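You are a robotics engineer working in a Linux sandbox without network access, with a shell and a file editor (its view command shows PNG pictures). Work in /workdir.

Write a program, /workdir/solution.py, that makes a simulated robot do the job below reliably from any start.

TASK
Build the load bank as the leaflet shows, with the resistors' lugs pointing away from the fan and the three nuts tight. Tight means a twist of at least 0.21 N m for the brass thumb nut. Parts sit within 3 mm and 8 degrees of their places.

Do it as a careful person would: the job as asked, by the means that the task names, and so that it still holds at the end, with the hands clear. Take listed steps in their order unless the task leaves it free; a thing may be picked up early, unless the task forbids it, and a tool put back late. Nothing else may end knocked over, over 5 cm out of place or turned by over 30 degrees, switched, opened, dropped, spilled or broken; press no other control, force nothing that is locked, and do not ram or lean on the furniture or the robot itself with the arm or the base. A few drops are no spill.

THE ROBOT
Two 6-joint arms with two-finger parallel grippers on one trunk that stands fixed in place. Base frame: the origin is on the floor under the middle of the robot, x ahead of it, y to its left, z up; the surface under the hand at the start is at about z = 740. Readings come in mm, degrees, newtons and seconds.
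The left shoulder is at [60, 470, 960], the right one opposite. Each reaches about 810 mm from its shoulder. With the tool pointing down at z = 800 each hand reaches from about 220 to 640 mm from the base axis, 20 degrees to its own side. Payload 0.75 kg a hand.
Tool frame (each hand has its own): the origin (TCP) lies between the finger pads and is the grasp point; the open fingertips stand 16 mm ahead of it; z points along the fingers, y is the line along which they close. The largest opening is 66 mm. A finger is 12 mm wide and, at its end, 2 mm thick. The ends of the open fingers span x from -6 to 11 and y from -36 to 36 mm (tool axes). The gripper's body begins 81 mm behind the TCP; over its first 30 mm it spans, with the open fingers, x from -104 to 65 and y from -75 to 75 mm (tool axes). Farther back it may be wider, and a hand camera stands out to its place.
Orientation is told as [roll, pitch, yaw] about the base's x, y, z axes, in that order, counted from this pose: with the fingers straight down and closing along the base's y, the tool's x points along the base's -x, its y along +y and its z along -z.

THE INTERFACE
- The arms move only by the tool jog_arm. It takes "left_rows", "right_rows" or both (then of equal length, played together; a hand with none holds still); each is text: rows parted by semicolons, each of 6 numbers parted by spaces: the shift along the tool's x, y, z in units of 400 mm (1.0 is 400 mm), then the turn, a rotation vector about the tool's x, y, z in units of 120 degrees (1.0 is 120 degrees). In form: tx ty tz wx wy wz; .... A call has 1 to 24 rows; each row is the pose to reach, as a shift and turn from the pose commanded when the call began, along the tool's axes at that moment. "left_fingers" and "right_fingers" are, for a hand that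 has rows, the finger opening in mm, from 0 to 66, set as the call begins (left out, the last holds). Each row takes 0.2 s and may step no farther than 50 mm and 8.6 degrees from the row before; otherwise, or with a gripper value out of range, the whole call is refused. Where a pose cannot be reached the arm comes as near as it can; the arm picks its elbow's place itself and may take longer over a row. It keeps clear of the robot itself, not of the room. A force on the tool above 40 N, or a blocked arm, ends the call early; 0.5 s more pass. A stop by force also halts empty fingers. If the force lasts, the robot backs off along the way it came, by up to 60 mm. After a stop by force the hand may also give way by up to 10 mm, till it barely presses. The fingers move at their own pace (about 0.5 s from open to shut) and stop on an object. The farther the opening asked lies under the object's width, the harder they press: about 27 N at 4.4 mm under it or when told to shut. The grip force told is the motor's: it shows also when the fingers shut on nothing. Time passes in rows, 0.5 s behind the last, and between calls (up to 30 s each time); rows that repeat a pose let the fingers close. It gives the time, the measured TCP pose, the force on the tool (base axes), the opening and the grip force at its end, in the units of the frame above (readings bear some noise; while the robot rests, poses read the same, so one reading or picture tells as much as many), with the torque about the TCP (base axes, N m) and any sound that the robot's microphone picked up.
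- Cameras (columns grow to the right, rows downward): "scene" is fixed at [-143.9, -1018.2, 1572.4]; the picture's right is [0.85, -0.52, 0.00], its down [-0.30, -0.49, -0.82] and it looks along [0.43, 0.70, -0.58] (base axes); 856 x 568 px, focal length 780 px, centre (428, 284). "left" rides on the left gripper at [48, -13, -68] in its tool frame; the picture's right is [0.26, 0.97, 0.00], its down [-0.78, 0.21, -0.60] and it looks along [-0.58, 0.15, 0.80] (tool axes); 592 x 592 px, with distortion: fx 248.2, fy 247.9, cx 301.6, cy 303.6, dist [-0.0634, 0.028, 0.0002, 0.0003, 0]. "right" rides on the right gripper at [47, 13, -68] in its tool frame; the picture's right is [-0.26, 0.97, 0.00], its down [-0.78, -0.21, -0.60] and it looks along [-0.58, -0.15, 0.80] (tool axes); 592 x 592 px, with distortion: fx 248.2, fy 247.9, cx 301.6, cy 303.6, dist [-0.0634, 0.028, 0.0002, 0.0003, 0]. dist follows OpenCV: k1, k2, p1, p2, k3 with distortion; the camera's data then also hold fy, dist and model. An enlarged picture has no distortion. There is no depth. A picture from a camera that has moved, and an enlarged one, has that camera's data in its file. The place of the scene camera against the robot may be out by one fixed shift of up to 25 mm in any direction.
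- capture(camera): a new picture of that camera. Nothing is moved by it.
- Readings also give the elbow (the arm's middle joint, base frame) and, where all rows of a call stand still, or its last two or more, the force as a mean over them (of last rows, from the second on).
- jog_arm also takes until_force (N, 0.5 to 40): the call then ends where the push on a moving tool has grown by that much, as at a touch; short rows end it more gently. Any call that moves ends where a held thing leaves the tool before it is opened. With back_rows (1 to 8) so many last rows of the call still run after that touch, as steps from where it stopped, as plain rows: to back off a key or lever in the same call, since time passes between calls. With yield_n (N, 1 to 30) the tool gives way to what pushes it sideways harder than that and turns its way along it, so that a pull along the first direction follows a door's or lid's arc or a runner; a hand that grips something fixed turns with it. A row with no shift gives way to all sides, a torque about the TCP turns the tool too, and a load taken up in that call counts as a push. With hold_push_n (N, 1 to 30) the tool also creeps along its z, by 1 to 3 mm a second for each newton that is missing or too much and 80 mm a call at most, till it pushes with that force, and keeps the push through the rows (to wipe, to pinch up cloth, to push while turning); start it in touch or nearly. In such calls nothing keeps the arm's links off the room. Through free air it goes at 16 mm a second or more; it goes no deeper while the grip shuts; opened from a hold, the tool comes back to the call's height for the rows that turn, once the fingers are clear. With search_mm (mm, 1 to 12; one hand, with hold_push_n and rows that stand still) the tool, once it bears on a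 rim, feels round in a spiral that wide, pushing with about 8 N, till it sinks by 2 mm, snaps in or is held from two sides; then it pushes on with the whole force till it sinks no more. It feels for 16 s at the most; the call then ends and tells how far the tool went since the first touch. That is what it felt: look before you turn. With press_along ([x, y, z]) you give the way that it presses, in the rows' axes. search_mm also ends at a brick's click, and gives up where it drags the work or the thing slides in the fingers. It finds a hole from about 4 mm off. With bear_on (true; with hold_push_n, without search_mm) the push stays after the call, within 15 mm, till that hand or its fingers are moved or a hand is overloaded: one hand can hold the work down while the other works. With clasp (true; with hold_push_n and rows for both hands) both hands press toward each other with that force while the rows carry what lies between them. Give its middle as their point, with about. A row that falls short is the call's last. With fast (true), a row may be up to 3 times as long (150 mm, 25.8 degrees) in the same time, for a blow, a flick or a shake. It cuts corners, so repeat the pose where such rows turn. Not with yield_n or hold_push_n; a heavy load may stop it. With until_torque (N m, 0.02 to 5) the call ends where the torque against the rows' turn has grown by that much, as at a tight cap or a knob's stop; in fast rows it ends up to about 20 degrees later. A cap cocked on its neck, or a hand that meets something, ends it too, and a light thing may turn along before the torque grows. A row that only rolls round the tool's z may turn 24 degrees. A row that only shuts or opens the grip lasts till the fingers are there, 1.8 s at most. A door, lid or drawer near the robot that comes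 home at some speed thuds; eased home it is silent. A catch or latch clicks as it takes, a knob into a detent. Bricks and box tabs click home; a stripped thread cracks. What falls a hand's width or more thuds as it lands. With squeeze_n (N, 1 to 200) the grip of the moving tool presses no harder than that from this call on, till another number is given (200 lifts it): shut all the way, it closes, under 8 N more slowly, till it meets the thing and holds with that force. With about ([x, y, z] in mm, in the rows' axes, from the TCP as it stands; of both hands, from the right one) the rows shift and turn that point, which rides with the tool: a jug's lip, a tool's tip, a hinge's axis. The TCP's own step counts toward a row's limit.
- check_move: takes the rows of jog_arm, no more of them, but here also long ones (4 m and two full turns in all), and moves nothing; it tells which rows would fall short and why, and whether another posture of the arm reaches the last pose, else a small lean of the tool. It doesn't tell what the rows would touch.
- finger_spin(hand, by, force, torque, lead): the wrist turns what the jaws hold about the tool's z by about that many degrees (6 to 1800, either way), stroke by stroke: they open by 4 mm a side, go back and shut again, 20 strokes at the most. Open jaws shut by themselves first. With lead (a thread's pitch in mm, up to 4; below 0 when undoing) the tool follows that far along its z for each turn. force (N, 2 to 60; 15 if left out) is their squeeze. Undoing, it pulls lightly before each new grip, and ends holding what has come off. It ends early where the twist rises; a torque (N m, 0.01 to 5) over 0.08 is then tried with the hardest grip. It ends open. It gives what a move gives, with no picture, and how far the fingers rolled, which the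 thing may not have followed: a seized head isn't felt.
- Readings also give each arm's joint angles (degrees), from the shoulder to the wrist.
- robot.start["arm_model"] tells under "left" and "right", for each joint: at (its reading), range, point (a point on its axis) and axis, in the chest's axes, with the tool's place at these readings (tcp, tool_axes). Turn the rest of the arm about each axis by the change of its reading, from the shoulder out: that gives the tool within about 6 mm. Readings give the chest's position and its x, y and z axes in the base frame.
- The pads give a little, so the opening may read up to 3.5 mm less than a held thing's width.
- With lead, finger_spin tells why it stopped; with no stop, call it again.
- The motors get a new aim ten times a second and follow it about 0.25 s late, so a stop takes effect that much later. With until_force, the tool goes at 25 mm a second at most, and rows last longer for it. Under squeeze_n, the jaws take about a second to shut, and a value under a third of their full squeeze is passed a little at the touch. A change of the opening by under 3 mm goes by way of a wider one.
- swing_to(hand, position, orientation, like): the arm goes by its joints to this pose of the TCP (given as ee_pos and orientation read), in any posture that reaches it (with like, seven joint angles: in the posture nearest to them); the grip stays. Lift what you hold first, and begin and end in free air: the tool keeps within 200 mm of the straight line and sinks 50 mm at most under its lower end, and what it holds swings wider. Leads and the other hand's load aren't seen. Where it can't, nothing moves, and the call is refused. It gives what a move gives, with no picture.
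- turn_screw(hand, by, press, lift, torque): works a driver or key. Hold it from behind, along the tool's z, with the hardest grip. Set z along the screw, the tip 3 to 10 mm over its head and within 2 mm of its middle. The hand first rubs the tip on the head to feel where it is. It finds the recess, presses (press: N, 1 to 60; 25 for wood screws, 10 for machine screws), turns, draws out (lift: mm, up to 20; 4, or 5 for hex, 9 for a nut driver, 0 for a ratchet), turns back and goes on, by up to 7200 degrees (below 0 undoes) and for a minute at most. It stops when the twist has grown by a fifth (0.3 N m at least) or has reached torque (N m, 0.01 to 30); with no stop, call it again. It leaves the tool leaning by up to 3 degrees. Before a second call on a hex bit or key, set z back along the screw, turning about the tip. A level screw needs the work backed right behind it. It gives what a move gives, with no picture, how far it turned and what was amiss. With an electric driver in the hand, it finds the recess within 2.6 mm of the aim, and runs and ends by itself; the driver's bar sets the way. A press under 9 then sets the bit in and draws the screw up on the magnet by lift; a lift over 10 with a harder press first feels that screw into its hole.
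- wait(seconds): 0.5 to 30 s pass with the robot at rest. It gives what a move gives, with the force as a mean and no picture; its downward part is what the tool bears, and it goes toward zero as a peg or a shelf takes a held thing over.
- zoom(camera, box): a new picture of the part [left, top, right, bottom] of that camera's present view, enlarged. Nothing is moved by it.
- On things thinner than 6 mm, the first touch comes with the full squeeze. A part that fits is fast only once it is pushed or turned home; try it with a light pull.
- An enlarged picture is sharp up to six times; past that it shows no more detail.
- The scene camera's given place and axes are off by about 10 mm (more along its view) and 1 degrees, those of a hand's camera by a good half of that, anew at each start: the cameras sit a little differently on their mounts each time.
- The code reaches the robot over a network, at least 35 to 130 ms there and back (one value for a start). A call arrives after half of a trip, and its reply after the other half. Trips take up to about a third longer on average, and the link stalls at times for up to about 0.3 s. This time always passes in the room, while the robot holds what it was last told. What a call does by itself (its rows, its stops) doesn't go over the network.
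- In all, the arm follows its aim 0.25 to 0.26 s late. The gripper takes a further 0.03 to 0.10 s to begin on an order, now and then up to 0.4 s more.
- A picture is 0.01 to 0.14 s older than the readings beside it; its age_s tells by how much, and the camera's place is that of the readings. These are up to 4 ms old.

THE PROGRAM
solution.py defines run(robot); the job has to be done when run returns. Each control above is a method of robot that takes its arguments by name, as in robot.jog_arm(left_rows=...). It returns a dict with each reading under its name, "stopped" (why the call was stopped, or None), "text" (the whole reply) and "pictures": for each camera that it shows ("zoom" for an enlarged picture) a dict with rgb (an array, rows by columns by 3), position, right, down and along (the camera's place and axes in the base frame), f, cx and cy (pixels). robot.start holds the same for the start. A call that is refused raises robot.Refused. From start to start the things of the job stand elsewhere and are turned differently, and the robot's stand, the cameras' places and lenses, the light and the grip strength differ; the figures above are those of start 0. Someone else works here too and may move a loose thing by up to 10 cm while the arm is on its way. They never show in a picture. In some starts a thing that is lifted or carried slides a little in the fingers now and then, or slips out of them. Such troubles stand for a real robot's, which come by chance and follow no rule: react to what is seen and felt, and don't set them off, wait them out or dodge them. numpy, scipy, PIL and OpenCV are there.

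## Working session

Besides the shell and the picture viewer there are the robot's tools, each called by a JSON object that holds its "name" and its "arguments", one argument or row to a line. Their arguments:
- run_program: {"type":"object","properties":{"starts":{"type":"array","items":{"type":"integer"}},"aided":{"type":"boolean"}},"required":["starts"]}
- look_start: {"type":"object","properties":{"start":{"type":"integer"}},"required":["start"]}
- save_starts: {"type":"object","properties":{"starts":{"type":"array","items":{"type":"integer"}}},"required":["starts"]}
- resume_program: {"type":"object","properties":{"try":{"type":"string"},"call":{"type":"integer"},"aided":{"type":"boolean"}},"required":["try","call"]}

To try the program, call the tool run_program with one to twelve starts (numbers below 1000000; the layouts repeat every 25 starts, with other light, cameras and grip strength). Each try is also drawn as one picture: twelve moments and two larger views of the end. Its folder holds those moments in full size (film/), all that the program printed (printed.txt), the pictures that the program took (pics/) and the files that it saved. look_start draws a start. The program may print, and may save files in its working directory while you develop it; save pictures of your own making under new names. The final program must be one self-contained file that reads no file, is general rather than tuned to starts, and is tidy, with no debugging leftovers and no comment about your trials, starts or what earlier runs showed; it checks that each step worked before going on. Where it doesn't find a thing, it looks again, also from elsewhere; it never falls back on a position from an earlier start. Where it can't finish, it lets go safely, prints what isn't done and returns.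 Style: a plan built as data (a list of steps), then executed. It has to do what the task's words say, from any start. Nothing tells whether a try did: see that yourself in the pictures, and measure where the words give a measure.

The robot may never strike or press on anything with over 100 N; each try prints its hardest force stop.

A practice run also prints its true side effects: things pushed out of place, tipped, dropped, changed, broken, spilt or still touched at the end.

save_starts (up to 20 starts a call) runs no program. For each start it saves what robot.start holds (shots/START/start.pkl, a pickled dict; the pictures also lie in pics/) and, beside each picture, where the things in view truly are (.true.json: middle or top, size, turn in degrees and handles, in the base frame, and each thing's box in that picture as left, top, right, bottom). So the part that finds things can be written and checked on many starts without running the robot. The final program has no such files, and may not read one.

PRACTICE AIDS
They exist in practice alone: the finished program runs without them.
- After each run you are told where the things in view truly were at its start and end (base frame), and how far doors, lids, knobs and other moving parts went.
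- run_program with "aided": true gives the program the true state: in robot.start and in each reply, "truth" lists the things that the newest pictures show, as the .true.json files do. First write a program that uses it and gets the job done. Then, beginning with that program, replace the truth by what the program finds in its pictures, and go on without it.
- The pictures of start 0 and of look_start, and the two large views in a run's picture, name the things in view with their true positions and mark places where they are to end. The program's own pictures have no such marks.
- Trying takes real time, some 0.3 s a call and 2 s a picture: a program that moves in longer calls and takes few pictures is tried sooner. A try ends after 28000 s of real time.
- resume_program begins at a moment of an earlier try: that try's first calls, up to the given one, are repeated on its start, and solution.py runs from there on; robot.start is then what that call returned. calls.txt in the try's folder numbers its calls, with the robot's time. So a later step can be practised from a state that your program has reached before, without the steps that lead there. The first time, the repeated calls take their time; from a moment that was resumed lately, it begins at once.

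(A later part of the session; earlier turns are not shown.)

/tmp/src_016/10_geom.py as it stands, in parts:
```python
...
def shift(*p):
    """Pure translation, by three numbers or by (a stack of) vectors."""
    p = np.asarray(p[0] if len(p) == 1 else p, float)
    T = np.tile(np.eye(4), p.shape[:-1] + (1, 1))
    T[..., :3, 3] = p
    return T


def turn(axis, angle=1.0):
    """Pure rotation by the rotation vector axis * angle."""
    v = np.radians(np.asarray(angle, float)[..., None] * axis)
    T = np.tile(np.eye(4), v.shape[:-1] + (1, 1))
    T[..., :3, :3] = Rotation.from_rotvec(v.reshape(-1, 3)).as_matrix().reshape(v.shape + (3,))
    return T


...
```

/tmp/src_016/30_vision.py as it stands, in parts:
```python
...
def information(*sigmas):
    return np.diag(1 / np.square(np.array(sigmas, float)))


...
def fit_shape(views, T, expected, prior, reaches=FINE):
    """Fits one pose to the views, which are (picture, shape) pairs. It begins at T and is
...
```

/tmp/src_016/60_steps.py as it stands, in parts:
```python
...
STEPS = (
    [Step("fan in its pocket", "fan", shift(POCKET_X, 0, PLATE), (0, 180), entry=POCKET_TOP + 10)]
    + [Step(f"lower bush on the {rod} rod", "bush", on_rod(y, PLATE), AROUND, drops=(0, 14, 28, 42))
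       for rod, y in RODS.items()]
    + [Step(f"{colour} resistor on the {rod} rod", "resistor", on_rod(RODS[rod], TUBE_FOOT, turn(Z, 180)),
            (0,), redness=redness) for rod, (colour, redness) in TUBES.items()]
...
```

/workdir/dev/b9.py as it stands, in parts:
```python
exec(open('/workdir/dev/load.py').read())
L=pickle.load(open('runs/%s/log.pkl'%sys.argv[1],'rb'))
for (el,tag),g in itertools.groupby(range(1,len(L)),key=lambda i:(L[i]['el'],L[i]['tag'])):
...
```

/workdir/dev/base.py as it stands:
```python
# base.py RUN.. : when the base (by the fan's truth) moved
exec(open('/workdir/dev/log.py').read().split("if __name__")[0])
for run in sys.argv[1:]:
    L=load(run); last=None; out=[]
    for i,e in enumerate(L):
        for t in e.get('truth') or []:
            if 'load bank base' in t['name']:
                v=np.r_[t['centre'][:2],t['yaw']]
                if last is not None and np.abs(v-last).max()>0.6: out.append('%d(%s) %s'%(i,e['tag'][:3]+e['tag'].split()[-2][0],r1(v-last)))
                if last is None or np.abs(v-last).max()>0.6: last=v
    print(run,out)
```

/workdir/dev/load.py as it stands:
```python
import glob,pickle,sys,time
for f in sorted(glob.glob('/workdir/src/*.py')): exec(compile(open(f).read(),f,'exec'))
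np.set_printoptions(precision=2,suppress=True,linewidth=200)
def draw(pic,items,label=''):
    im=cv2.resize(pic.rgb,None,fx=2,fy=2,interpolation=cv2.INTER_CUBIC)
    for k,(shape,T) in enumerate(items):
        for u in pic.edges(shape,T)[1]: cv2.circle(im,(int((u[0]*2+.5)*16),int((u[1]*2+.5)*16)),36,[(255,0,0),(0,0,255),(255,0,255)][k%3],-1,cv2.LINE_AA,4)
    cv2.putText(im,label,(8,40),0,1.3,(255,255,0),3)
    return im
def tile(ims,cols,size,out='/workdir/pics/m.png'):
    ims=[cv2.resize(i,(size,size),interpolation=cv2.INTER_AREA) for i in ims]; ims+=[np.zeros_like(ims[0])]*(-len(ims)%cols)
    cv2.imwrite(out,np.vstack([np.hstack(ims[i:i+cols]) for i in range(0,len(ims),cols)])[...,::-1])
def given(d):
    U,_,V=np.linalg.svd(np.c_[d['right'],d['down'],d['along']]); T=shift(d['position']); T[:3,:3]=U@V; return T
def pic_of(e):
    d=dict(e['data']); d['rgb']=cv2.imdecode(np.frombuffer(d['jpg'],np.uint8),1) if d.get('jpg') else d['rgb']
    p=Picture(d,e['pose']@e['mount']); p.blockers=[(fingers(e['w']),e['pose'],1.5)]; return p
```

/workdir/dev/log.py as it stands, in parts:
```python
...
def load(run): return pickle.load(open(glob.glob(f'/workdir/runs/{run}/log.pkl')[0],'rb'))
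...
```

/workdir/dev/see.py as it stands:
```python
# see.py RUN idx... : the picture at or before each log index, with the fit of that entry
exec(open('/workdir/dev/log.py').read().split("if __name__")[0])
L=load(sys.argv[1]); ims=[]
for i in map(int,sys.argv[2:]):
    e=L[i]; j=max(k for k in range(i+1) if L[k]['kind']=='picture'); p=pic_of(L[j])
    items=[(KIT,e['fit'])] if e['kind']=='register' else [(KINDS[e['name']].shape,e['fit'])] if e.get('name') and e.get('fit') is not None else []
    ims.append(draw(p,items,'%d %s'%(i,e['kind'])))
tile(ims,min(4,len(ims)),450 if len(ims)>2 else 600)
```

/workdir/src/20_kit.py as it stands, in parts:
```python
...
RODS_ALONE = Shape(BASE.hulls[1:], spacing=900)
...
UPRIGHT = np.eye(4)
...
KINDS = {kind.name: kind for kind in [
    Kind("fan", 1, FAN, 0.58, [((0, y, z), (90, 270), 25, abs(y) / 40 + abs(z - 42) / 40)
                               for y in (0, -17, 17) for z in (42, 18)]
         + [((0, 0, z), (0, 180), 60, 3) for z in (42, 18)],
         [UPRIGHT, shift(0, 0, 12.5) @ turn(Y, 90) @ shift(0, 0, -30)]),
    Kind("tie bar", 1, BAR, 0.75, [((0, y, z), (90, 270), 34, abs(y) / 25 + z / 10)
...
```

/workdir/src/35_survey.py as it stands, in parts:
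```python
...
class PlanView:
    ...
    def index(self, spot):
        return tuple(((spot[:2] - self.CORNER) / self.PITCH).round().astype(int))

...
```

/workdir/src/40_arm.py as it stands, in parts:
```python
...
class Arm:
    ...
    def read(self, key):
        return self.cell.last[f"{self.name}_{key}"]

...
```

View /workdir/pics/m.png

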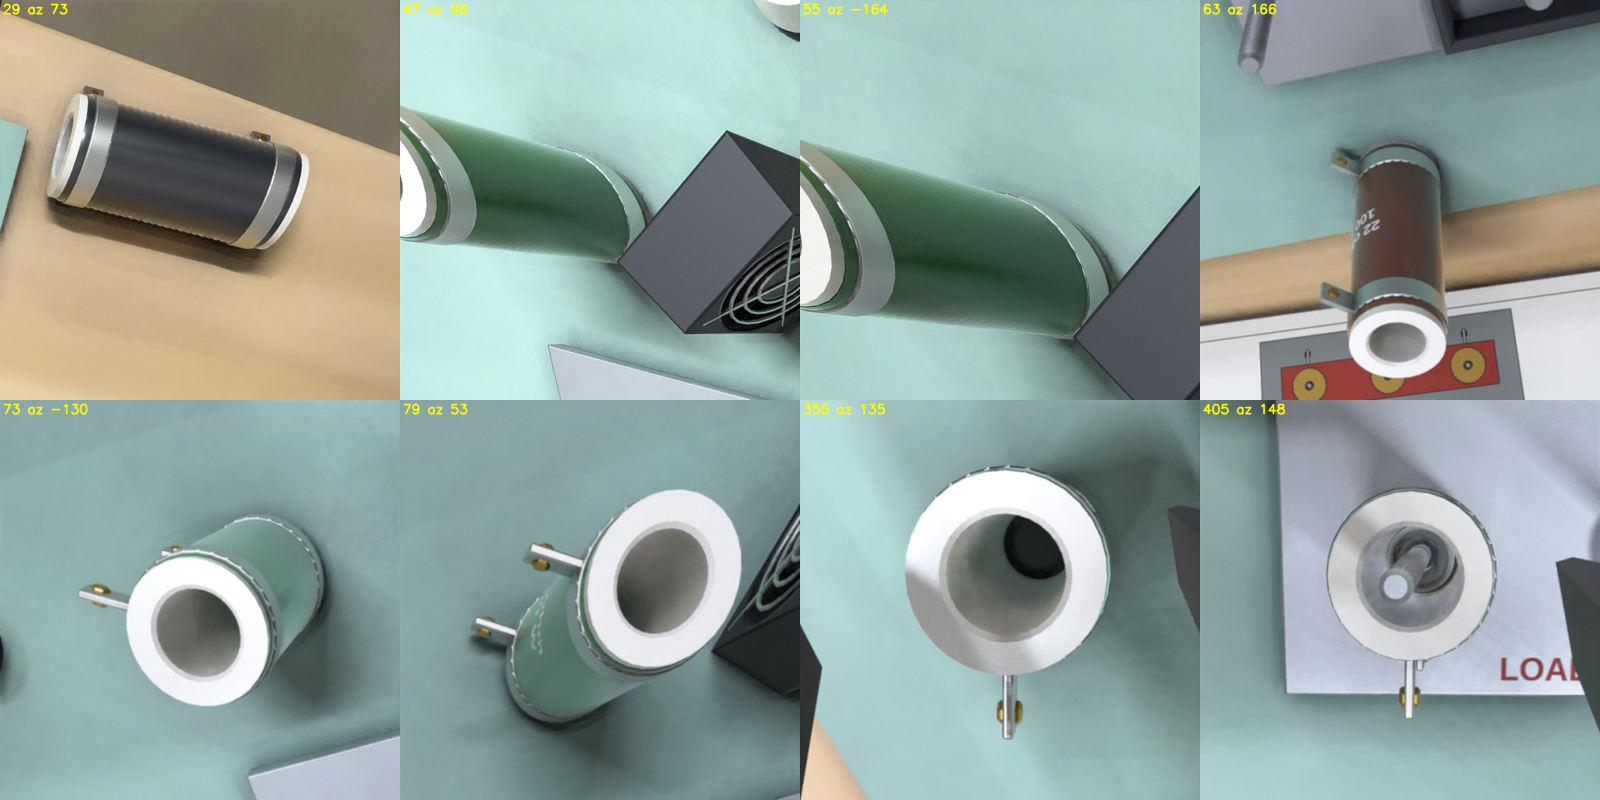

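```bash
cd /workdir && for s in 0 12 9; do echo == $s; python3 dev/log.py 019_start$s "nut grip,stroke,nut done" 0 1620 | cut -c1-190 | awk '/nut grip/{g=$3" "$6" "$7" "$9; next} {print g" | "$0}' | head -34; done; python3 dev/base.py 019_start0 019_start12 019_start9 | cut -c1-200 | head -30
```

```text
== 0
 | ## nut tight on the left rod
r gap=6.65 left=0.6 lean=2 | 872 691 r stroke 0 -2 -3 -4 0 off -0.7 -0.3 -0.4 w27.0 free 0.05
r gap=5.69 left=0.78 lean=2 | 881 708 r stroke 0 2 2 2 -1 off 0.1 -0.1 -3.0 w27.0 free 0.08
r gap=4.64 left=0.82 lean=2 | 889 726 r stroke 0 -2 -1 4 0 off 0.1 0.1 -0.8 w26.2 free 0.06
r gap=3.89 left=0.86 lean=2 | 894 741 r stroke 0 -2 -1 0 1 off 0.2 0.3 -0.3 w26.7 free 0.05
r gap=2.73 left=0.93 lean=2 | 899 756 r stroke 0 -3 3 0 -4 off 0.3 0.6 1.1 w27.1 free 0.06
r gap=2.25 left=0.86 lean=2 | 906 781 r stroke 0 -1 -4 -1 -3 1 2 2 -1 -1 -2 2 3 1 -2 -2 off 0.4 0.7 -1.7 w26.4 free 0.05
r gap=1.13 left=0.86 lean=2 | 911 803 r stroke 0 4 0 -1 0 -1 -2 -3 0 2 13 20 28 31 14 off -3.1 1.1 -0.8 w26.7 free 0.05
r gap=1.13 left=0.86 lean=2 | 913 807 r nut done best=0.32 gap=1.13
r gap=1.13 left=0.86 lean=2 | ## nut tight on the middle rod
r gap=6.51 left=0.68 lean=0 | 1000 872 r stroke 0 -2 0 -2 0 off 0.2 0.4 -2.2 w26.9 free 0.08
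r gap=5.74 left=0.82 lean=0 | 1012 892 r stroke 0 -4 -3 -3 2 off 0.1 0.2 -0.8 w27.1 free 0.06
r gap=4.66 left=0.99 lean=0 | 1017 907 r stroke 0 1 -2 0 0 off 0.1 0.2 -1.3 w26.2 free 0.06
r gap=3.65 left=0.88 lean=0 | 1024 923 r stroke 0 0 -1 1 -1 off 0.4 0.6 0.7 w26.6 free 0.06
r gap=2.87 left=0.99 lean=0 | 1033 942 r stroke 0 0 -4 0 2 off 0.0 0.4 -0.2 w27.0 free 0.06
r gap=2.28 left=0.84 lean=0 | 1042 968 r stroke 0 0 0 1 0 0 1 -2 0 -3 1 2 3 -1 -1 -2 off 0.4 0.8 1.3 w26.4 free 0.06
r gap=0.49 left=1.2 lean=0 | 1055 996 r stroke 0 4 2 1 -4 -2 -2 -1 3 17 23 25 31 33 off -0.9 -0.1 -0.0 w26.0 free 0.06
r gap=0.49 left=1.2 lean=0 | 1057 1000 r nut done best=0.33 gap=0.49
r gap=0.49 left=1.2 lean=0 | ## nut tight on the right rod
r gap=5.88 left=0.85 lean=0 | 1163 1083 r stroke 0 0 -3 0 2 off 0.4 0.7 0.0 w26.7 free 0.08
r gap=5.46 left=0.79 lean=0 | 1168 1098 r stroke 0 1 -1 -2 0 off 0.4 0.6 0.4 w26.4 free 0.08
r gap=4.39 left=0.88 lean=0 | 1173 1113 r stroke 0 -2 -2 0 2 off 0.4 0.4 1.5 w26.8 free 0.08
r gap=4.0 left=0.69 lean=0 | 1180 1130 r stroke 0 -5 -1 -3 0 off 0.3 1.0 1.0 w27.0 free 0.07
r gap=3.13 left=0.86 lean=0 | 1187 1146 r stroke 0 -7 0 -2 -5 off 0.6 0.5 -2.2 w26.5 free 0.07
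r gap=1.95 left=0.93 lean=0 | 1192 1170 r stroke 0 -3 -1 4 -1 1 0 2 0 0 -5 0 0 -6 0 -4 off 0.3 0.8 -1.0 w26.3 free 0.07
r gap=0.95 left=0.91 lean=0 | 1197 1191 r stroke 0 2 0 4 0 0 -4 0 4 2 19 13 14 1 off -1.4 0.7 0.3 w26.7 free 0.07
r gap=0.59 left=0.87 lean=0 | 1202 1202 r stroke 0 23 22 22 23 32 30 off 0.4 -0.2 0.9 w26.4 free 0.07
r gap=0.59 left=0.87 lean=0 | 1204 1206 r nut done best=0.32 gap=0.59
== 12
 | ## nut tight on the left rod
r gap=6.72 left=0.65 lean=8 | 1561 1222 r stroke 0 -4 -5 2 -3 off 0.9 1.2 -3.8 w27.0 free 0.08
r gap=5.56 left=0.54 lean=8 | 1571 1239 r stroke 0 0 -2 0 -4 off 0.7 1.5 -3.8 w26.3 free 0.05
r gap=4.49 left=0.56 lean=8 | 1579 1256 r stroke 0 -2 0 0 -2 off -1.4 0.8 1.1 w26.2 free 0.04
r gap=3.66 left=0.96 lean=8 | 1584 1270 r stroke 0 2 2 2 -3 off -0.0 1.7 0.7 w26.0 free 0.04
r gap=2.69 left=0.99 lean=8 | 1594 1289 r stroke 0 -3 0 4 1 off -0.6 1.1 1.3 w26.1 free 0.04
r gap=1.92 left=1.08 lean=8 | 1608 1319 r stroke 0 3 3 0 0 1 4 6 3 8 0 1 0 -5 2 -4 off 0.4 1.5 1.6 w26.3 free 0.06
r gap=0.82 left=1.27 lean=8 | 1632 1350 r stroke 0 5 4 5 4 1 -3 0 10 19 26 39 off 0.1 -0.0 1.3 w26.3 free 0.06
r gap=0.82 left=1.27 lean=8 | 1634 1354 r nut done best=0.39 gap=0.82
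r gap=0.82 left=1.27 lean=8 | ## nut tight on the middle rod
r gap=6.64 left=0.72 lean=0 | 1802 1466 r stroke 0 0 -1 -1 0 off 0.1 0.8 -2.8 w26.3 free 0.07
r gap=5.57 left=0.65 lean=0 | 1814 1485 r stroke 0 -8 -5 -4 0 off -0.0 0.3 -1.2 w26.9 free 0.06
r gap=4.57 left=0.95 lean=0 | 1821 1501 r stroke 0 1 0 0 1 off 0.3 0.4 -0.9 w26.9 free 0.06
r gap=3.54 left=0.88 lean=0 | 1829 1518 r stroke 0 -3 -5 1 0 off -0.1 0.6 0.0 w26.1 free 0.06
r gap=2.9 left=0.85 lean=0 | 1836 1533 r stroke 0 0 0 0 0 off 0.3 1.4 -0.6 w26.5 free 0.06
r gap=1.71 left=0.88 lean=0 | 1844 1559 r stroke 0 0 -2 -1 2 -2 1 2 5 0 1 1 -1 3 1 0 off 0.4 0.9 0.9 w27.0 free 0.06
r gap=1.07 left=0.97 lean=0 | 1851 1582 r stroke 0 0 3 0 0 -4 1 -3 8 10 13 16 24 26 32 35 off -0.6 -0.0 -0.5 w26.5 free 0.06
r gap=1.07 left=0.97 lean=0 | 1853 1586 r nut done best=0.36 gap=1.07
== 9
 | ## nut tight on the left rod
r gap=6.46 left=0.99 lean=8 | 1324 1043 r stroke 0 -4 0 5 0 off 0.7 0.6 -1.2 w26.6 free 0.08
r gap=5.68 left=0.48 lean=8 | 1331 1059 r stroke 0 0 -1 -1 -3 off 0.6 0.6 -2.1 w26.5 free 0.08
r gap=4.75 left=0.74 lean=8 | 1338 1075 r stroke 0 2 5 0 -2 off 0.5 0.4 -0.1 w26.2 free 0.08
r gap=3.98 left=0.64 lean=8 | 1343 1090 r stroke 0 2 1 0 -4 off 0.2 1.1 0.4 w26.3 free 0.08
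r gap=2.93 left=0.71 lean=8 | 1350 1106 r stroke 0 4 3 1 5 off 0.3 0.8 -1.2 w26.1 free 0.08
r gap=2.15 left=0.73 lean=8 | 1355 1136 r stroke 0 4 0 -1 0 1 -1 3 7 12 8 10 11 14 16 11 13 16 17 23 22 21 26 28 29 34 off 0.2 1.3 1.6 w26.4 free 0.08
r gap=2.15 left=0.73 lean=8 | 1357 1141 r nut done best=0.34 gap=2.15
r gap=2.15 left=0.73 lean=8 | ## nut tight on the middle rod
r gap=6.59 left=0.57 lean=1 | 1457 1229 r stroke 0 -2 -3 7 -1 off -0.2 0.5 -2.1 w26.9 free 0.07
r gap=5.69 left=0.59 lean=1 | 1464 1246 r stroke 0 -2 0 5 22 off 0.3 0.7 -2.2 w26.3 free 0.05
r gap=5.63 left=0.48 lean=1 | 1477 1268 r stroke 0 3 8 20 17 48 off -4.6 6.6 -0.1 w25.2 free 0.06
r gap=5.44 left=0.8 lean=1 | 1494 1293 r stroke 0 0 20 20 29 32 off -1.7 0.3 0.6 w26.2 free 0.06
r gap=5.14 left=1.12 lean=1 | 1511 1320 r stroke 0 0 7 27 19 50 off -4.7 6.6 0.3 w25.3 free 0.06
r gap=4.95 left=1.45 lean=1 | 1538 1353 r stroke 0 -8 25 26 27 33 off -0.9 0.2 -0.2 w26.5 free 0.06
r gap=5.08 left=1.24 lean=1 | 1564 1386 r stroke 0 0 8 25 22 54 off -4.3 6.6 -0.1 w25.3 free 0.06
r gap=5.27 left=1.73 lean=1 | 1611 1430 r stroke 0 1 24 27 32 38 off -0.3 0.7 -1.5 w26.3 free 0.06
r gap=5.1 left=0.99 lean=1 | 1641 1464 r stroke 0 0 7 22 27 48 off -4.0 6.4 -1.1 w25.3 free 0.06
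r gap=5.11 left=1.2 lean=1 | 1663 1489 r stroke 0 1 43 off -0.5 0.0 -0.1 w26.3 free 0.06
r gap=5.37 left=1.07 lean=1 | 1690 1523 r stroke 0 0 17 24 28 33 off -0.2 0.3 -0.1 w26.7 free 0.06
r gap=5.13 left=1.2 lean=1 | 1718 1557 r stroke 0 2 6 14 27 54 off -4.4 6.7 -2.0 w25.4 free 0.06
r gap=5.27 left=1.13 lean=1 | 1745 1590 r stroke 0 2 19 27 30 34 off -0.3 0.4 0.0 w26.3 free 0.07
019_start0 []
019_start12 ['1573(nutl) 1.0 0.0 0.0', '1581(nutl) -2.0 0.0 1.0', '1586(nutl) 0.0 1.0 0.0', '1639(nutm) -1.0 0.0 0.0', '1713(nutm) 1.0 0.0 0.0', '1774(nutm) -1.0 0.0 0.0', '1816(nutm) 1.0 0.0 0.0', '1
019_start9 ['1784(nutm) 3.0 -1.0 2.0', '1925(nutm) 3.0 -2.0 2.0', '2552(nutm) -1.0 0.0 0.0', '2583(nutm) 9.0 -5.0 8.0']
```

```bash
cd /workdir && python3 dev/log.py 019_start9 "leg,sight,at grasp,shut,hold,event,inspect,lined up,led in,spot" 634 992 | cut -c1-140 | head -70; python3 - <<'E'
exec(open('/workdir/dev/log.py').read().split("if __name__")[0])
L=load('019_start9'); last=None
for i,e in enumerate(L):
    if e['kind']=='picture' and 630<e['t']<1000:
        s=[(t['name'][-4:],t['centre'],t.get('tilt')) for t in e['truth'] if t['centre'][2]>850]
        s=[x for x in s if x[1][1]<-170 or 'bar' in x[0]]
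        if s!=last and s: print(i,e['t'],s)
        last=s or last
E
```

```text
## upper bush on the middle rod
743 634 r sight q0.88 0.6 0.8 -0.2 0.0 -0.0 -0.0
744 634 r inspect quality=0.88 count=61.38 miss=[ 1.   -0.19  0.01]
## upper bush on the right rod
746 634 l leg bush c3.3 [-71. 373.  18.][ 6. 15.][-135.  110.   17.]
758 653 l sight q0.78 2.8 -1.1 -6.8 -3.0 9.1 0.0
764 663 l at grasp -0.3 -0.7 -0.2 -0.3 -0.1 -0.1 F[ 0. -0.  0.]
765 664 l shut w28.2 f33.4
768 666 l hold q0.58 -2.6 0.1 -0.3 0.3 -0.7 -0.2
774 673 l hold q0.60 -0.0 -0.0 0.1 0.1 0.1 -0.1
783 690 r leg bush c0.8 [-172.  177.   18.][8. 8.] seat
795 701 r sight q0.73 0.1 -0.1 -6.1 -0.0 -0.1 -0.0
799 705 r at grasp -0.7 -0.3 -0.4 0.0 0.3 0.1 F[ -8. -12.   4.]
800 707 r shut w28.4 f33.0
803 709 r hold q0.68 -0.3 -0.1 -0.9 -0.3 0.3 0.2
809 713 r hold q0.66 -0.0 0.0 0.0 -0.0 -0.0 0.0
822 723 r lined up 0.4 0.3 -0.6 0.1 0.2 0.0 F[ 2.  2. -2.]
824 723 r hold q0.66 0.0 0.0 -0.0 -0.0 -0.0 -0.0
828 724 r hold q0.69 -0.0 -0.0 0.0 -0.0 -0.0 0.0
829 724 r led in beside=0.8 depth=6.85 turned=0.88
835 728 r hold q0.68 0.0 0.0 -0.1 -0.1 0.1 0.0
841 732 r sight q0.75 0.0 1.2 0.3 -0.4 0.1 0.0
842 732 r inspect quality=0.75 count=51.1 miss=[1.05 0.27 0.39]
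## tie bar over the rods
844 732 l leg tie bar c5.9 [ 74. 251.  12.][52. 52.] seat
856 739 l sight q1.00 1.1 -2.5 -0.1 -1.1 0.2 -0.3
865 752 l at grasp 0.2 -0.3 -0.3 0.0 -0.2 0.1 F[-4.  0. -0.]
866 753 l shut w33.4 f33.1
869 755 l hold q0.89 -6.1 0.5 -7.3 -0.5 -2.4 0.1
875 760 l hold q0.93 -1.6 0.1 1.9 0.0 -0.0 -0.1
880 763 l lined up 0.1 -0.2 0.2 -0.2 -0.3 -0.3 F[ 8. -6.  4.]
882 763 l hold q0.98 1.5 0.3 1.3 -0.3 0.7 0.0
888 764 l hold q0.98 0.0 0.3 0.0 -0.2 0.0 -0.1
902 774 l lined up -0.4 0.1 0.1 -0.4 0.4 0.1 F[-10.   9.  -3.]
904 774 l hold q0.98 -0.0 0.4 -0.0 -0.2 -0.0 -0.2
908 776 l hold q0.95 -0.3 0.5 -0.2 -0.2 -0.1 -0.3
909 776 l led in beside=1.77 depth=-3.61 turned=1.13
916 778 l hold q0.95 0.0 -0.0 -0.1 -0.0 -0.0 0.0
919 780 l lined up 0.4 0.2 2.8 0.4 -0.5 -0.2 F[-3.  3.  3.]
921 780 l hold q0.94 -0.0 0.2 0.0 -0.1 -0.0 -0.1
925 781 l hold q0.95 0.6 -0.4 0.6 0.4 0.3 -0.0
926 781 l led in beside=1.61 depth=-1.7 turned=0.65
933 784 l hold q0.97 -0.0 -0.1 -0.0 0.1 -0.0 0.1
937 787 l lined up 0.3 0.3 -0.4 0.2 -0.4 -0.1 F[-16.  15.   0.]
939 787 l hold q0.97 -0.0 0.1 0.0 -0.1 0.0 -0.1
943 788 l hold q0.97 -0.0 -0.1 -0.0 0.1 -0.0 0.0
944 788 l led in beside=1.98 depth=-2.72 turned=0.61
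951 790 l hold q0.97 -0.0 0.1 0.0 -0.1 -0.0 -0.0
959 796 l lined up -0.1 0.2 -1.5 0.0 0.5 -0.1 F[-8.  5. -3.]
961 796 l hold q0.95 0.0 -0.1 -0.1 0.0 -0.0 0.0
965 797 l hold q0.99 -0.1 0.1 -0.1 -0.2 -0.0 0.2
966 797 l led in beside=1.67 depth=-2.94 turned=0.52
973 800 l hold q0.99 -0.1 0.6 0.0 -0.2 -0.1 -0.3
977 803 l lined up 0.4 0.1 1.5 0.2 -0.3 -0.2 F[-5.  4. -1.]
979 803 l hold q0.97 -0.1 0.6 -0.0 -0.2 -0.0 -0.3
983 804 l hold q0.94 0.1 0.4 0.2 -0.1 0.1 -0.3
984 804 l led in beside=3.5 depth=-2.27 turned=0.67
991 812 l hold q0.97 0.0 0.2 0.0 -0.2 0.0 0.0
999 820 l leg tie bar c4.4 [-74. 335.   0.][23. 23.][-150.   50.    0.]
1009 826 l sight q0.97 -5.8 2.4 1.6 0.2 0.1 -3.4
1015 837 l at grasp -0.3 0.1 -0.7 0.1 -0.0 0.3 F[ 1. -2.  5.]
1016 838 l shut w33.4 f33.4
1019 840 l hold q0.94 -2.2 0.2 0.9 -0.2 -0.6 -0.1
1025 850 l hold q1.00 -0.1 -0.0 -0.1 -0.0 0.1 -0.0
1031 856 r leg tie bar c0.7 [-149.   50.    0.][0. 0.] seat
1043 868 r sight q1.00 -1.0 -0.1 1.7 -0.3 1.1 0.1
1047 872 r at grasp 0.6 0.6 -0.3 0.2 -0.3 0.0 F[ 6.  5. -0.]
1048 873 r shut w33.5 f33.1
1051 875 r hold q0.99 0.1 0.0 0.4 -0.1 -0.1 0.1
1057 884 r hold q0.96 -0.0 -0.0 0.0 -0.0 -0.0 -0.0
806 713.3 [('bush', [494.0, -205.0, 917.0], 0)]
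823 722.8 [('bush', [495.0, -205.0, 908.0], 0)]
827 723.9 [('bush', [495.0, -205.0, 897.0], 1)]
834 727.6 [('bush', [495.0, -205.0, 867.0], 0)]
838 731.7 [('bush', [495.0, -205.0, 866.0], 0)]
872 759.7 [('bush', [495.0, -205.0, 866.0], 0), (' bar', [498.0, -144.0, 899.0], 3)]
881 763.1 [('bush', [495.0, -205.0, 866.0], 0), (' bar', [498.0, -142.0, 892.0], 1)]
885 764.3 [('bush', [495.0, -205.0, 866.0], 0), (' bar', [498.0, -140.0, 905.0], 0)]
903 774.5 [('bush', [495.0, -205.0, 866.0], 0), (' bar', [498.0, -141.0, 894.0], 1)]
907 775.5 [('bush', [495.0, -205.0, 866.0], 0), (' bar', [499.0, -142.0, 892.0], 0)]
913 778.2 [('bush', [495.0, -205.0, 866.0], 0), (' bar', [497.0, -140.0, 902.0], 1)]
915 778.2 [('bush', [495.0, -205.0, 866.0], 0), (' bar', [497.0, -140.0, 901.0], 1)]
920 780.0 [('bush', [495.0, -205.0, 866.0], 0), (' bar', [498.0, -141.0, 896.0], 1)]
924 781.0 [('bush', [495.0, -205.0, 866.0], 0), (' bar', [499.0, -142.0, 892.0], 1)]
930 783.8 [('bush', [495.0, -205.0, 866.0], 0), (' bar', [498.0, -142.0, 908.0], 2)]
932 783.8 [('bush', [495.0, -205.0, 866.0], 0), (' bar', [497.0, -142.0, 908.0], 2)]
938 786.6 [('bush', [495.0, -205.0, 866.0], 0), (' bar', [497.0, -140.0, 892.0], 1)]
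942 787.5 [('bush', [495.0, -205.0, 866.0], 0), (' bar', [499.0, -142.0, 893.0], 2)]
948 790.5 [('bush', [495.0, -205.0, 866.0], 0), (' bar', [498.0, -141.0, 908.0], 2)]
950 790.5 [('bush', [495.0, -205.0, 866.0], 0), (' bar', [498.0, -141.0, 907.0], 2)]
960 796.4 [('bush', [495.0, -205.0, 866.0], 0), (' bar', [497.0, -140.0, 893.0], 1)]
964 797.4 [('bush', [495.0, -205.0, 866.0], 0), (' bar', [499.0, -140.0, 892.0], 1)]
970 800.1 [('bush', [495.0, -205.0, 866.0], 0), (' bar', [498.0, -141.0, 904.0], 1)]
972 800.1 [('bush', [495.0, -205.0, 866.0], 0), (' bar', [498.0, -141.0, 903.0], 1)]
978 802.6 [('bush', [495.0, -205.0, 866.0], 0), (' bar', [497.0, -142.0, 895.0], 1)]
982 803.6 [('bush', [495.0, -205.0, 866.0], 0), (' bar', [499.0, -143.0, 892.0], 1)]
988 812.1 [('bush', [495.0, -205.0, 866.0], 0)]
1054 884.1 [(' bar', [495.0, -141.0, 905.0], 1)]
1064 888.2 [(' bar', [495.0, -137.0, 895.0], 1)]
1068 889.2 [(' bar', [494.0, -137.0, 892.0], 1)]
1074 892.0 [(' bar', [495.0, -138.0, 904.0], 1)]
1083 895.4 [(' bar', [494.0, -137.0, 894.0], 1)]
1087 896.4 [(' bar', [495.0, -136.0, 892.0], 1)]
1093 899.1 [(' bar', [495.0, -137.0, 905.0], 1)]
1102 902.4 [(' bar', [495.0, -137.0, 896.0], 1)]
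1106 903.4 [(' bar', [495.0, -137.0, 891.0], 1)]
1112 906.1 [(' bar', [494.0, -137.0, 904.0], 1)]
1121 909.5 [(' bar', [494.0, -136.0, 894.0], 1)]
1125 910.6 [(' bar', [495.0, -135.0, 892.0], 1)]
1131 913.3 [(' bar', [495.0, -136.0, 907.0], 1)]
1142 918.2 [(' bar', [494.0, -136.0, 895.0], 1)]
1146 919.3 [(' bar', [494.0, -136.0, 892.0], 1)]
1152 922.0 [(' bar', [495.0, -137.0, 904.0], 1)]
1162 926.1 [(' bar', [494.0, -138.0, 896.0], 1)]
1166 927.2 [(' bar', [494.0, -137.0, 892.0], 1)]
1202 961.8 [('bush', [495.0, -205.0, 866.0], 0), (' bar', [495.0, -139.0, 906.0], 1)]
1209 963.4 [('bush', [495.0, -205.0, 866.0], 0), (' bar', [495.0, -140.0, 898.0], 1)]
1213 964.5 [('bush', [495.0, -205.0, 866.0], 0), (' bar', [496.0, -139.0, 885.0], 1)]
1218 966.8 [('bush', [495.0, -205.0, 866.0], 0), (' bar', [496.0, -139.0, 876.0], 3)]
1228 973.5 [('bush', [495.0, -205.0, 867.0], 0), (' bar', [496.0, -140.0, 875.0], 3)]
1238 979.9 [('bush', [495.0, -205.0, 866.0], 0), (' bar', [496.0, -140.0, 875.0], 3)]
1248 988.2 [('bush', [495.0, -205.0, 866.0], 0), (' bar', [495.0, -139.0, 875.0], 3)]
1270 998.0 [(' bar', [495.0, -139.0, 875.0], 3)]
```

```bash
cd /workdir && python3 dev/log.py 019_start9 "spot" 0 634 | grep bush | cut -c1-140; python3 dev/log.py 019_start9 "register,hold,lined up,led in" 880 900 | cut -c1-140;  python3 dev/see.py 019_start9 758 768 795 841 1055 1057 1058 1065
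```

```text
31 36 l spot [-64.  377.5] bush [-71. 373.  18.] tilt 171
33 36 l spot [-126.5  115. ] bush [-132.  119.    0.] tilt 0
61 56 r spot [-214.  -85.] bush [-213.  -87.   -4.] tilt 17
65 56 r spot [-121.5 -187.5] bush [-126. -183.   17.] tilt 180
67 56 r spot [-121.5 -315. ] bush [-126. -304.   17.] tilt 180
69 56 r spot [-121.5 -252.5] bush [-126. -244.   17.] tilt 180
## lower bush on the left rod
## tie bar over the rods
1055 884 r register q0.69 n34 0.1 0.5 -0.3 -0.1 -0.1 -0.0
1057 884 r hold q0.96 -0.0 -0.0 0.0 -0.0 -0.0 -0.0
1058 884 r register q0.68 n33 -0.4 2.5 0.2 -0.0 -0.1 -0.1
1063 888 r lined up 0.4 0.4 0.4 -0.2 0.2 -0.0 F[5. 4. 2.]
1065 888 r hold q0.97 -0.0 0.0 -0.1 -0.2 0.0 0.0
1069 889 r hold q0.98 0.0 0.0 -0.1 -0.1 0.5 0.0
1070 889 r led in beside=0.33 depth=-1.32 turned=0.27
1075 892 r register q0.73 n36 -0.2 -1.8 -0.1 -0.1 -0.1 0.0
1077 892 r hold q0.96 0.0 -0.0 0.1 0.2 -0.1 -0.0
1078 892 r register q0.67 n33 -0.1 2.5 0.1 -0.1 -0.1 -0.1
1082 895 r lined up 0.5 0.2 -1.5 0.0 0.5 0.0 F[11.  8.  2.]
1084 895 r hold q0.98 -0.0 0.0 -0.1 -0.1 0.0 0.0
1088 896 r hold q0.99 0.0 -0.0 -0.0 -0.1 0.2 0.0
1089 896 r led in beside=1.22 depth=-1.27 turned=0.34
1094 899 r register q0.67 n32 -0.0 0.7 -0.0 -0.0 -0.0 0.0
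1096 899 r hold q0.96 0.0 -0.0 0.1 0.2 -0.0 -0.0
1097 899 r register q0.64 n31 -0.1 -0.3 0.1 -0.0 -0.0 -0.0
```

View /workdir/pics/m.png

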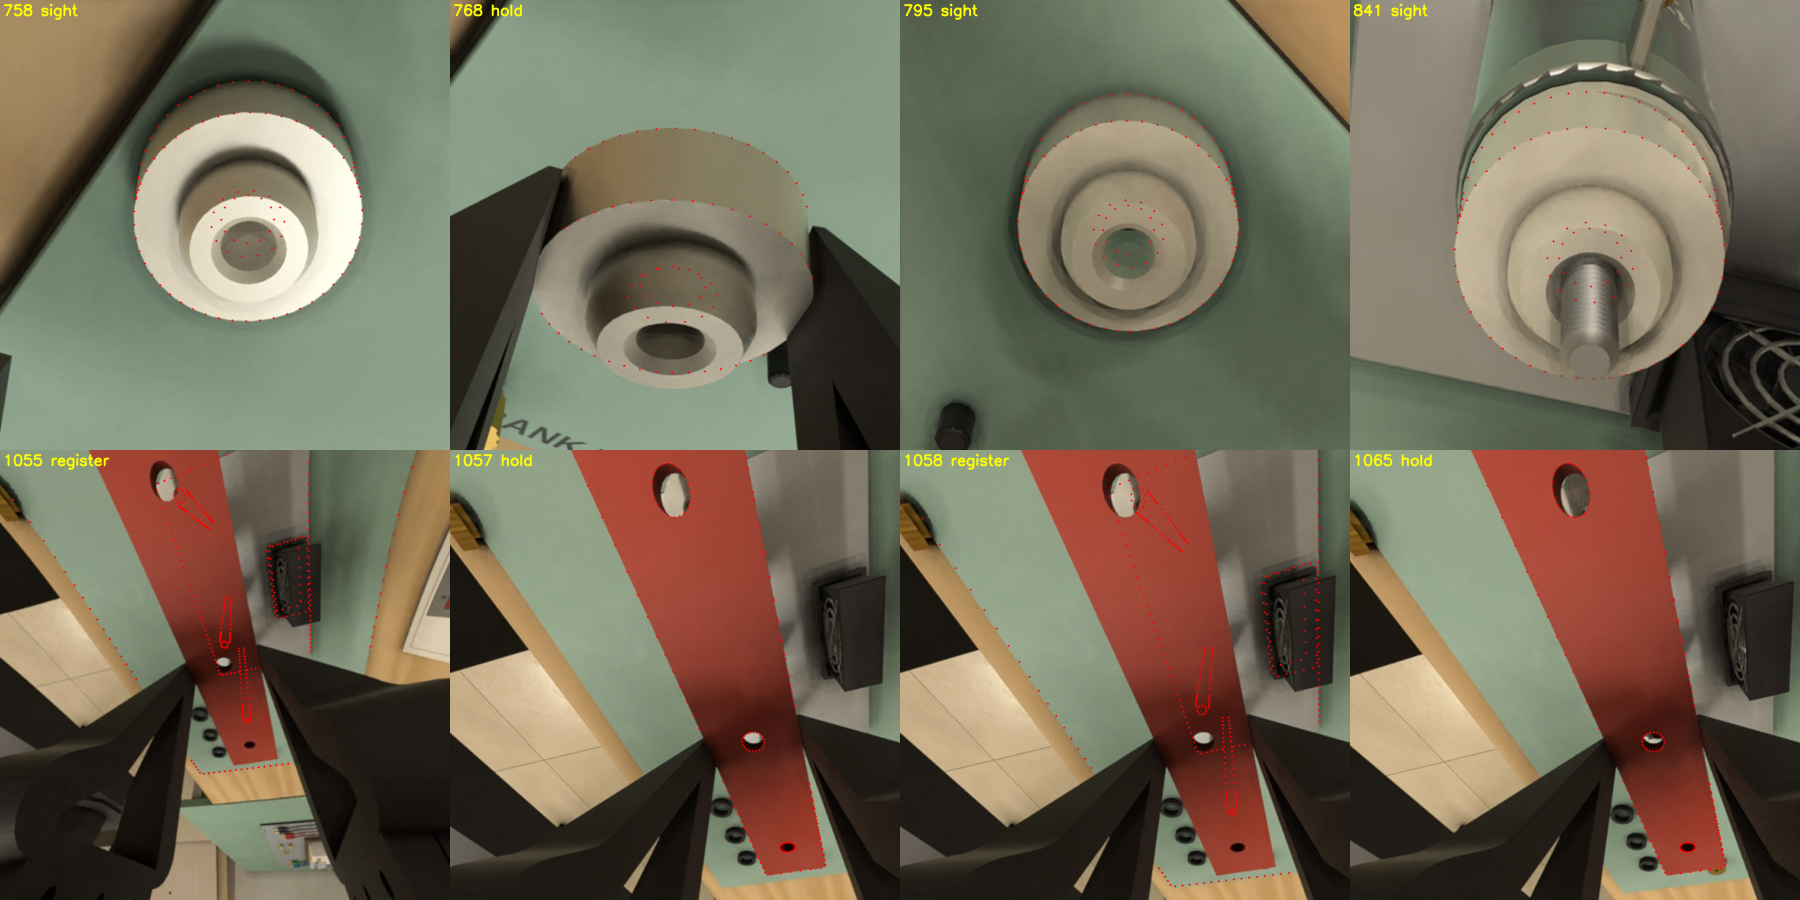

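```bash
cd /workdir && cat > dev/c4.py <<'E'
# lead-ins: tries per step, with registration quality/count
exec(open('/workdir/dev/log.py').read().split("if __name__")[0])
for f in sorted(sum((glob.glob('runs/%s/log.pkl'%a) for a in sys.argv[1:]),[])):
    L=pickle.load(open(f,'rb')); out={}; regs=[]
    for i,e in enumerate(L):
        if e['kind']=='register': regs.append(e)
        if e['kind']=='lined up':
            n=next((x for x in L[i+1:i+14] if x['kind'] in('led in','lined up')),None)
            r='-' if n is None or n['kind']!='led in' else 'Y' if n['depth']>3 else 'n'
            k=[x.title for x in STEPS].index(e['tag']); out.setdefault(k,[]).append('%s%d/%d'%(r,regs[-1]['count'],100*regs[-1]['quality']))
    print(f[5:-8],' | '.join('%d:'%k+','.join(v[:4]) for k,v in out.items()))
E
python3 dev/c4.py '01[69]_start*'; cat > dev/c5.py <<'E'
# both ways up for each bush/nut fit
exec(open('/workdir/dev/log.py').read().split("if __name__")[0])
rows=[]
for f in sorted(sum((glob.glob('runs/%s/log.pkl'%a) for a in sys.argv[1:]),[])):
    L=pickle.load(open(f,'rb'))
    for i,e in enumerate(L):
        if e['kind'] in('spot','sight','hold') and e['name'] in('bush','nut') and e.get('quality',1)>0.45 and e['t']<1000 and 'nut' not in e['tag'] and (e['kind']!='hold' or i%3==0):
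            j=max(k for k in range(i+1) if L[k]['kind']=='picture'); p=pic_of(L[j]); k=KINDS[e['name']]; T=e['fit']; z=5 if k.name=='bush' else 10
            p.blockers.append((RODS_ALONE,UPRIGHT,0.7))
            fits=[fit_shape([(p,k.shape)],U,U,information(2,2,3,4,4,4)) for U in (T,T@shift(0,0,z)@turn(X,180)@shift(0,0,-z))]
            rows.append((fits[0].quality-fits[1].quality,f[5:-8],i,e['kind'],k.name,'up' if T[2,2]>0 else 'down',fits[0].quality,fits[1].quality,fits[0].count,fits[1].count))
rows.sort(); print(len(rows))
for r in rows[:26]: print('%.2f %s %d %s %s %s q %.2f %.2f n %d %d'%r)
print(np.percentile([r[0] for r in rows],(5,10,25,50)))
E
timeout 550 python3 dev/c5.py '019_start[0169]' '019_start1[01]'
```

```text
016_start1 0:Y70/88 | 1:Y63/95 | 2:n54/94,n52/92,n53/89,Y56/95 | 3:Y36/96 | 4:Y124/95,Y92/72 | 5:Y84/88 | 6:Y66/83 | 7:n46/88,Y42/88 | 8:Y0/0 | 9:n22/97,Y22/98 | 10:Y39/68 | 11:Y0/0
016_start12 0:Y25/87 | 1:n61/98,n66/95,n62/98,n63/96 | 2:Y29/89 | 3:Y31/93 | 4:Y34/93,Y45/92 | 5:Y67/93 | 6:Y43/98 | 7:Y0/0 | 8:Y10/88 | 9:Y18/100 | 10:n22/100,n20/100,n20/100,n20/100 | 11:Y0/0 | 12:n17/88,n18/92,n17/89,n17/88 | 13:n17/87,n21/97,n19/97,n19/96
016_start3 0:Y23/88 | 1:Y99/98 | 2:n66/98,Y82/95 | 3:Y80/97 | 4:Y137/93 | 5:Y87/92 | 6:Y32/100 | 7:Y14/100 | 8:Y0/0 | 9:n0/0,n0/0,Y0/0 | 10:Y30/82 | 11:Y0/0 | 12:Y20/100 | 13:Y0/0
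016_start5 0:Y22/90 | 1:n101/94,n116/95,n125/97,Y128/97 | 2:Y48/94 | 3:Y45/91 | 4:Y147/92 | 5:Y22/82 | 6:Y77/94 | 7:Y15/100 | 8:Y36/85 | 9:n35/88,Y45/88 | 10:n21/100,Y21/100 | 11:Y0/0 | 12:Y0/0 | 13:Y16/94
019_start0 0:Y20/91 | 1:Y29/85 | 2:Y42/94 | 3:Y60/95 | 4:Y134/96 | 5:Y47/86 | 6:Y40/100 | 7:Y15/79 | 8:Y14/96 | 9:Y0/0 | 10:Y15/93 | 11:Y0/0 | 12:n0/0,Y12/86 | 13:Y0/0
019_start1 0:Y71/89 | 1:Y63/95 | 2:Y54/98 | 3:Y46/98
019_start10 0:Y68/89 | 1:Y89/96 | 2:Y39/91 | 3:Y42/98 | 4:Y153/91 | 5:Y37/92 | 6:Y101/84 | 7:-12/100,Y0/0 | 8:Y42/93 | 9:Y0/0 | 10:-14/20,-9/61,-17/89,-11/91
019_start11 0:Y32/96 | 1:Y66/93 | 2:Y46/85 | 3:Y84/97 | 4:Y7/58 | 5:Y109/92
019_start12 0:Y29/91 | 1:Y61/97 | 2:Y26/100 | 3:Y18/86 | 4:Y0/0 | 5:Y70/83 | 6:Y74/88 | 7:Y29/94 | 8:Y22/93 | 9:Y14/100 | 10:-21/100,Y21/100 | 11:Y0/0 | 12:Y18/90,n18/91,n17/89,n18/90 | 13:Y0/0
019_start2 0:Y67/89 | 1:Y67/90 | 2:Y47/94 | 3:Y30/85
019_start3 0:Y32/94 | 1:-31/99,-30/100,-30/100,-31/100 | 2:Y43/98 | 3:n109/98,Y111/95
019_start4 0:Y24/90 | 1:Y94/92 | 2:Y29/94 | 3:Y68/95
019_start6 0:Y31/84 | 1:n68/98,Y70/93 | 2:Y46/95 | 3:Y89/95 | 4:Y0/0 | 5:Y78/87 | 6:Y40/96 | 7:Y32/98 | 8:Y0/0
019_start7 0:Y30/86 | 1:Y48/94
019_start8 0:Y28/90 | 1:n111/93,Y114/95 | 2:Y54/94
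019_start9 0:Y24/74 | 1:Y65/92 | 2:Y28/67 | 3:Y91/92 | 4:-9/75,Y0/0 | 5:Y76/82 | 6:Y0/0 | 7:Y33/81 | 8:Y13/100 | 9:Y24/64 | 10:-29/44,n32/50,n29/48,n33/43 | 11:Y0/0 | 12:Y0/0
184
-0.29 019_start9 768 hold bush down q 0.57 0.86 n 43 80
-0.29 019_start9 774 hold bush down q 0.58 0.87 n 43 80
-0.20 019_start9 828 hold bush down q 0.69 0.89 n 55 92
-0.18 019_start0 204 sight bush down q 0.68 0.87 n 73 113
-0.16 019_start9 758 sight bush down q 0.79 0.95 n 83 124
-0.11 019_start10 335 sight bush up q 0.89 1.00 n 27 19
-0.08 019_start9 795 sight bush down q 0.72 0.80 n 75 104
-0.04 019_start9 841 sight bush down q 0.71 0.76 n 64 88
-0.00 019_start1 37 spot nut up q 0.79 0.80 n 100 110
0.01 019_start10 218 sight bush up q 0.92 0.92 n 104 79
0.01 019_start1 33 spot bush up q 0.88 0.87 n 117 82
0.02 019_start11 35 spot bush up q 0.83 0.82 n 110 84
0.02 019_start6 266 sight bush up q 0.81 0.80 n 94 71
0.02 019_start0 31 spot bush down q 0.86 0.85 n 83 112
0.02 019_start9 301 sight bush up q 0.90 0.88 n 99 74
0.03 019_start6 202 sight bush up q 0.85 0.82 n 97 71
0.04 019_start9 238 sight bush up q 0.79 0.74 n 90 65
0.04 019_start1 398 sight nut up q 0.80 0.75 n 102 105
0.05 019_start1 646 sight nut up q 0.80 0.75 n 102 105
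0.05 019_start0 343 sight bush up q 0.93 0.88 n 105 76
0.05 019_start0 195 sight bush up q 0.92 0.87 n 104 77
0.05 019_start10 278 sight bush up q 0.84 0.79 n 94 67
0.06 019_start11 192 sight bush up q 0.87 0.81 n 99 72
0.06 019_start11 341 sight bush up q 0.94 0.88 n 107 76
0.06 019_start1 224 sight bush up q 0.87 0.80 n 97 69
0.07 019_start9 251 sight bush up q 0.80 0.73 n 103 76
[0.01 0.05 0.15 0.25]
```

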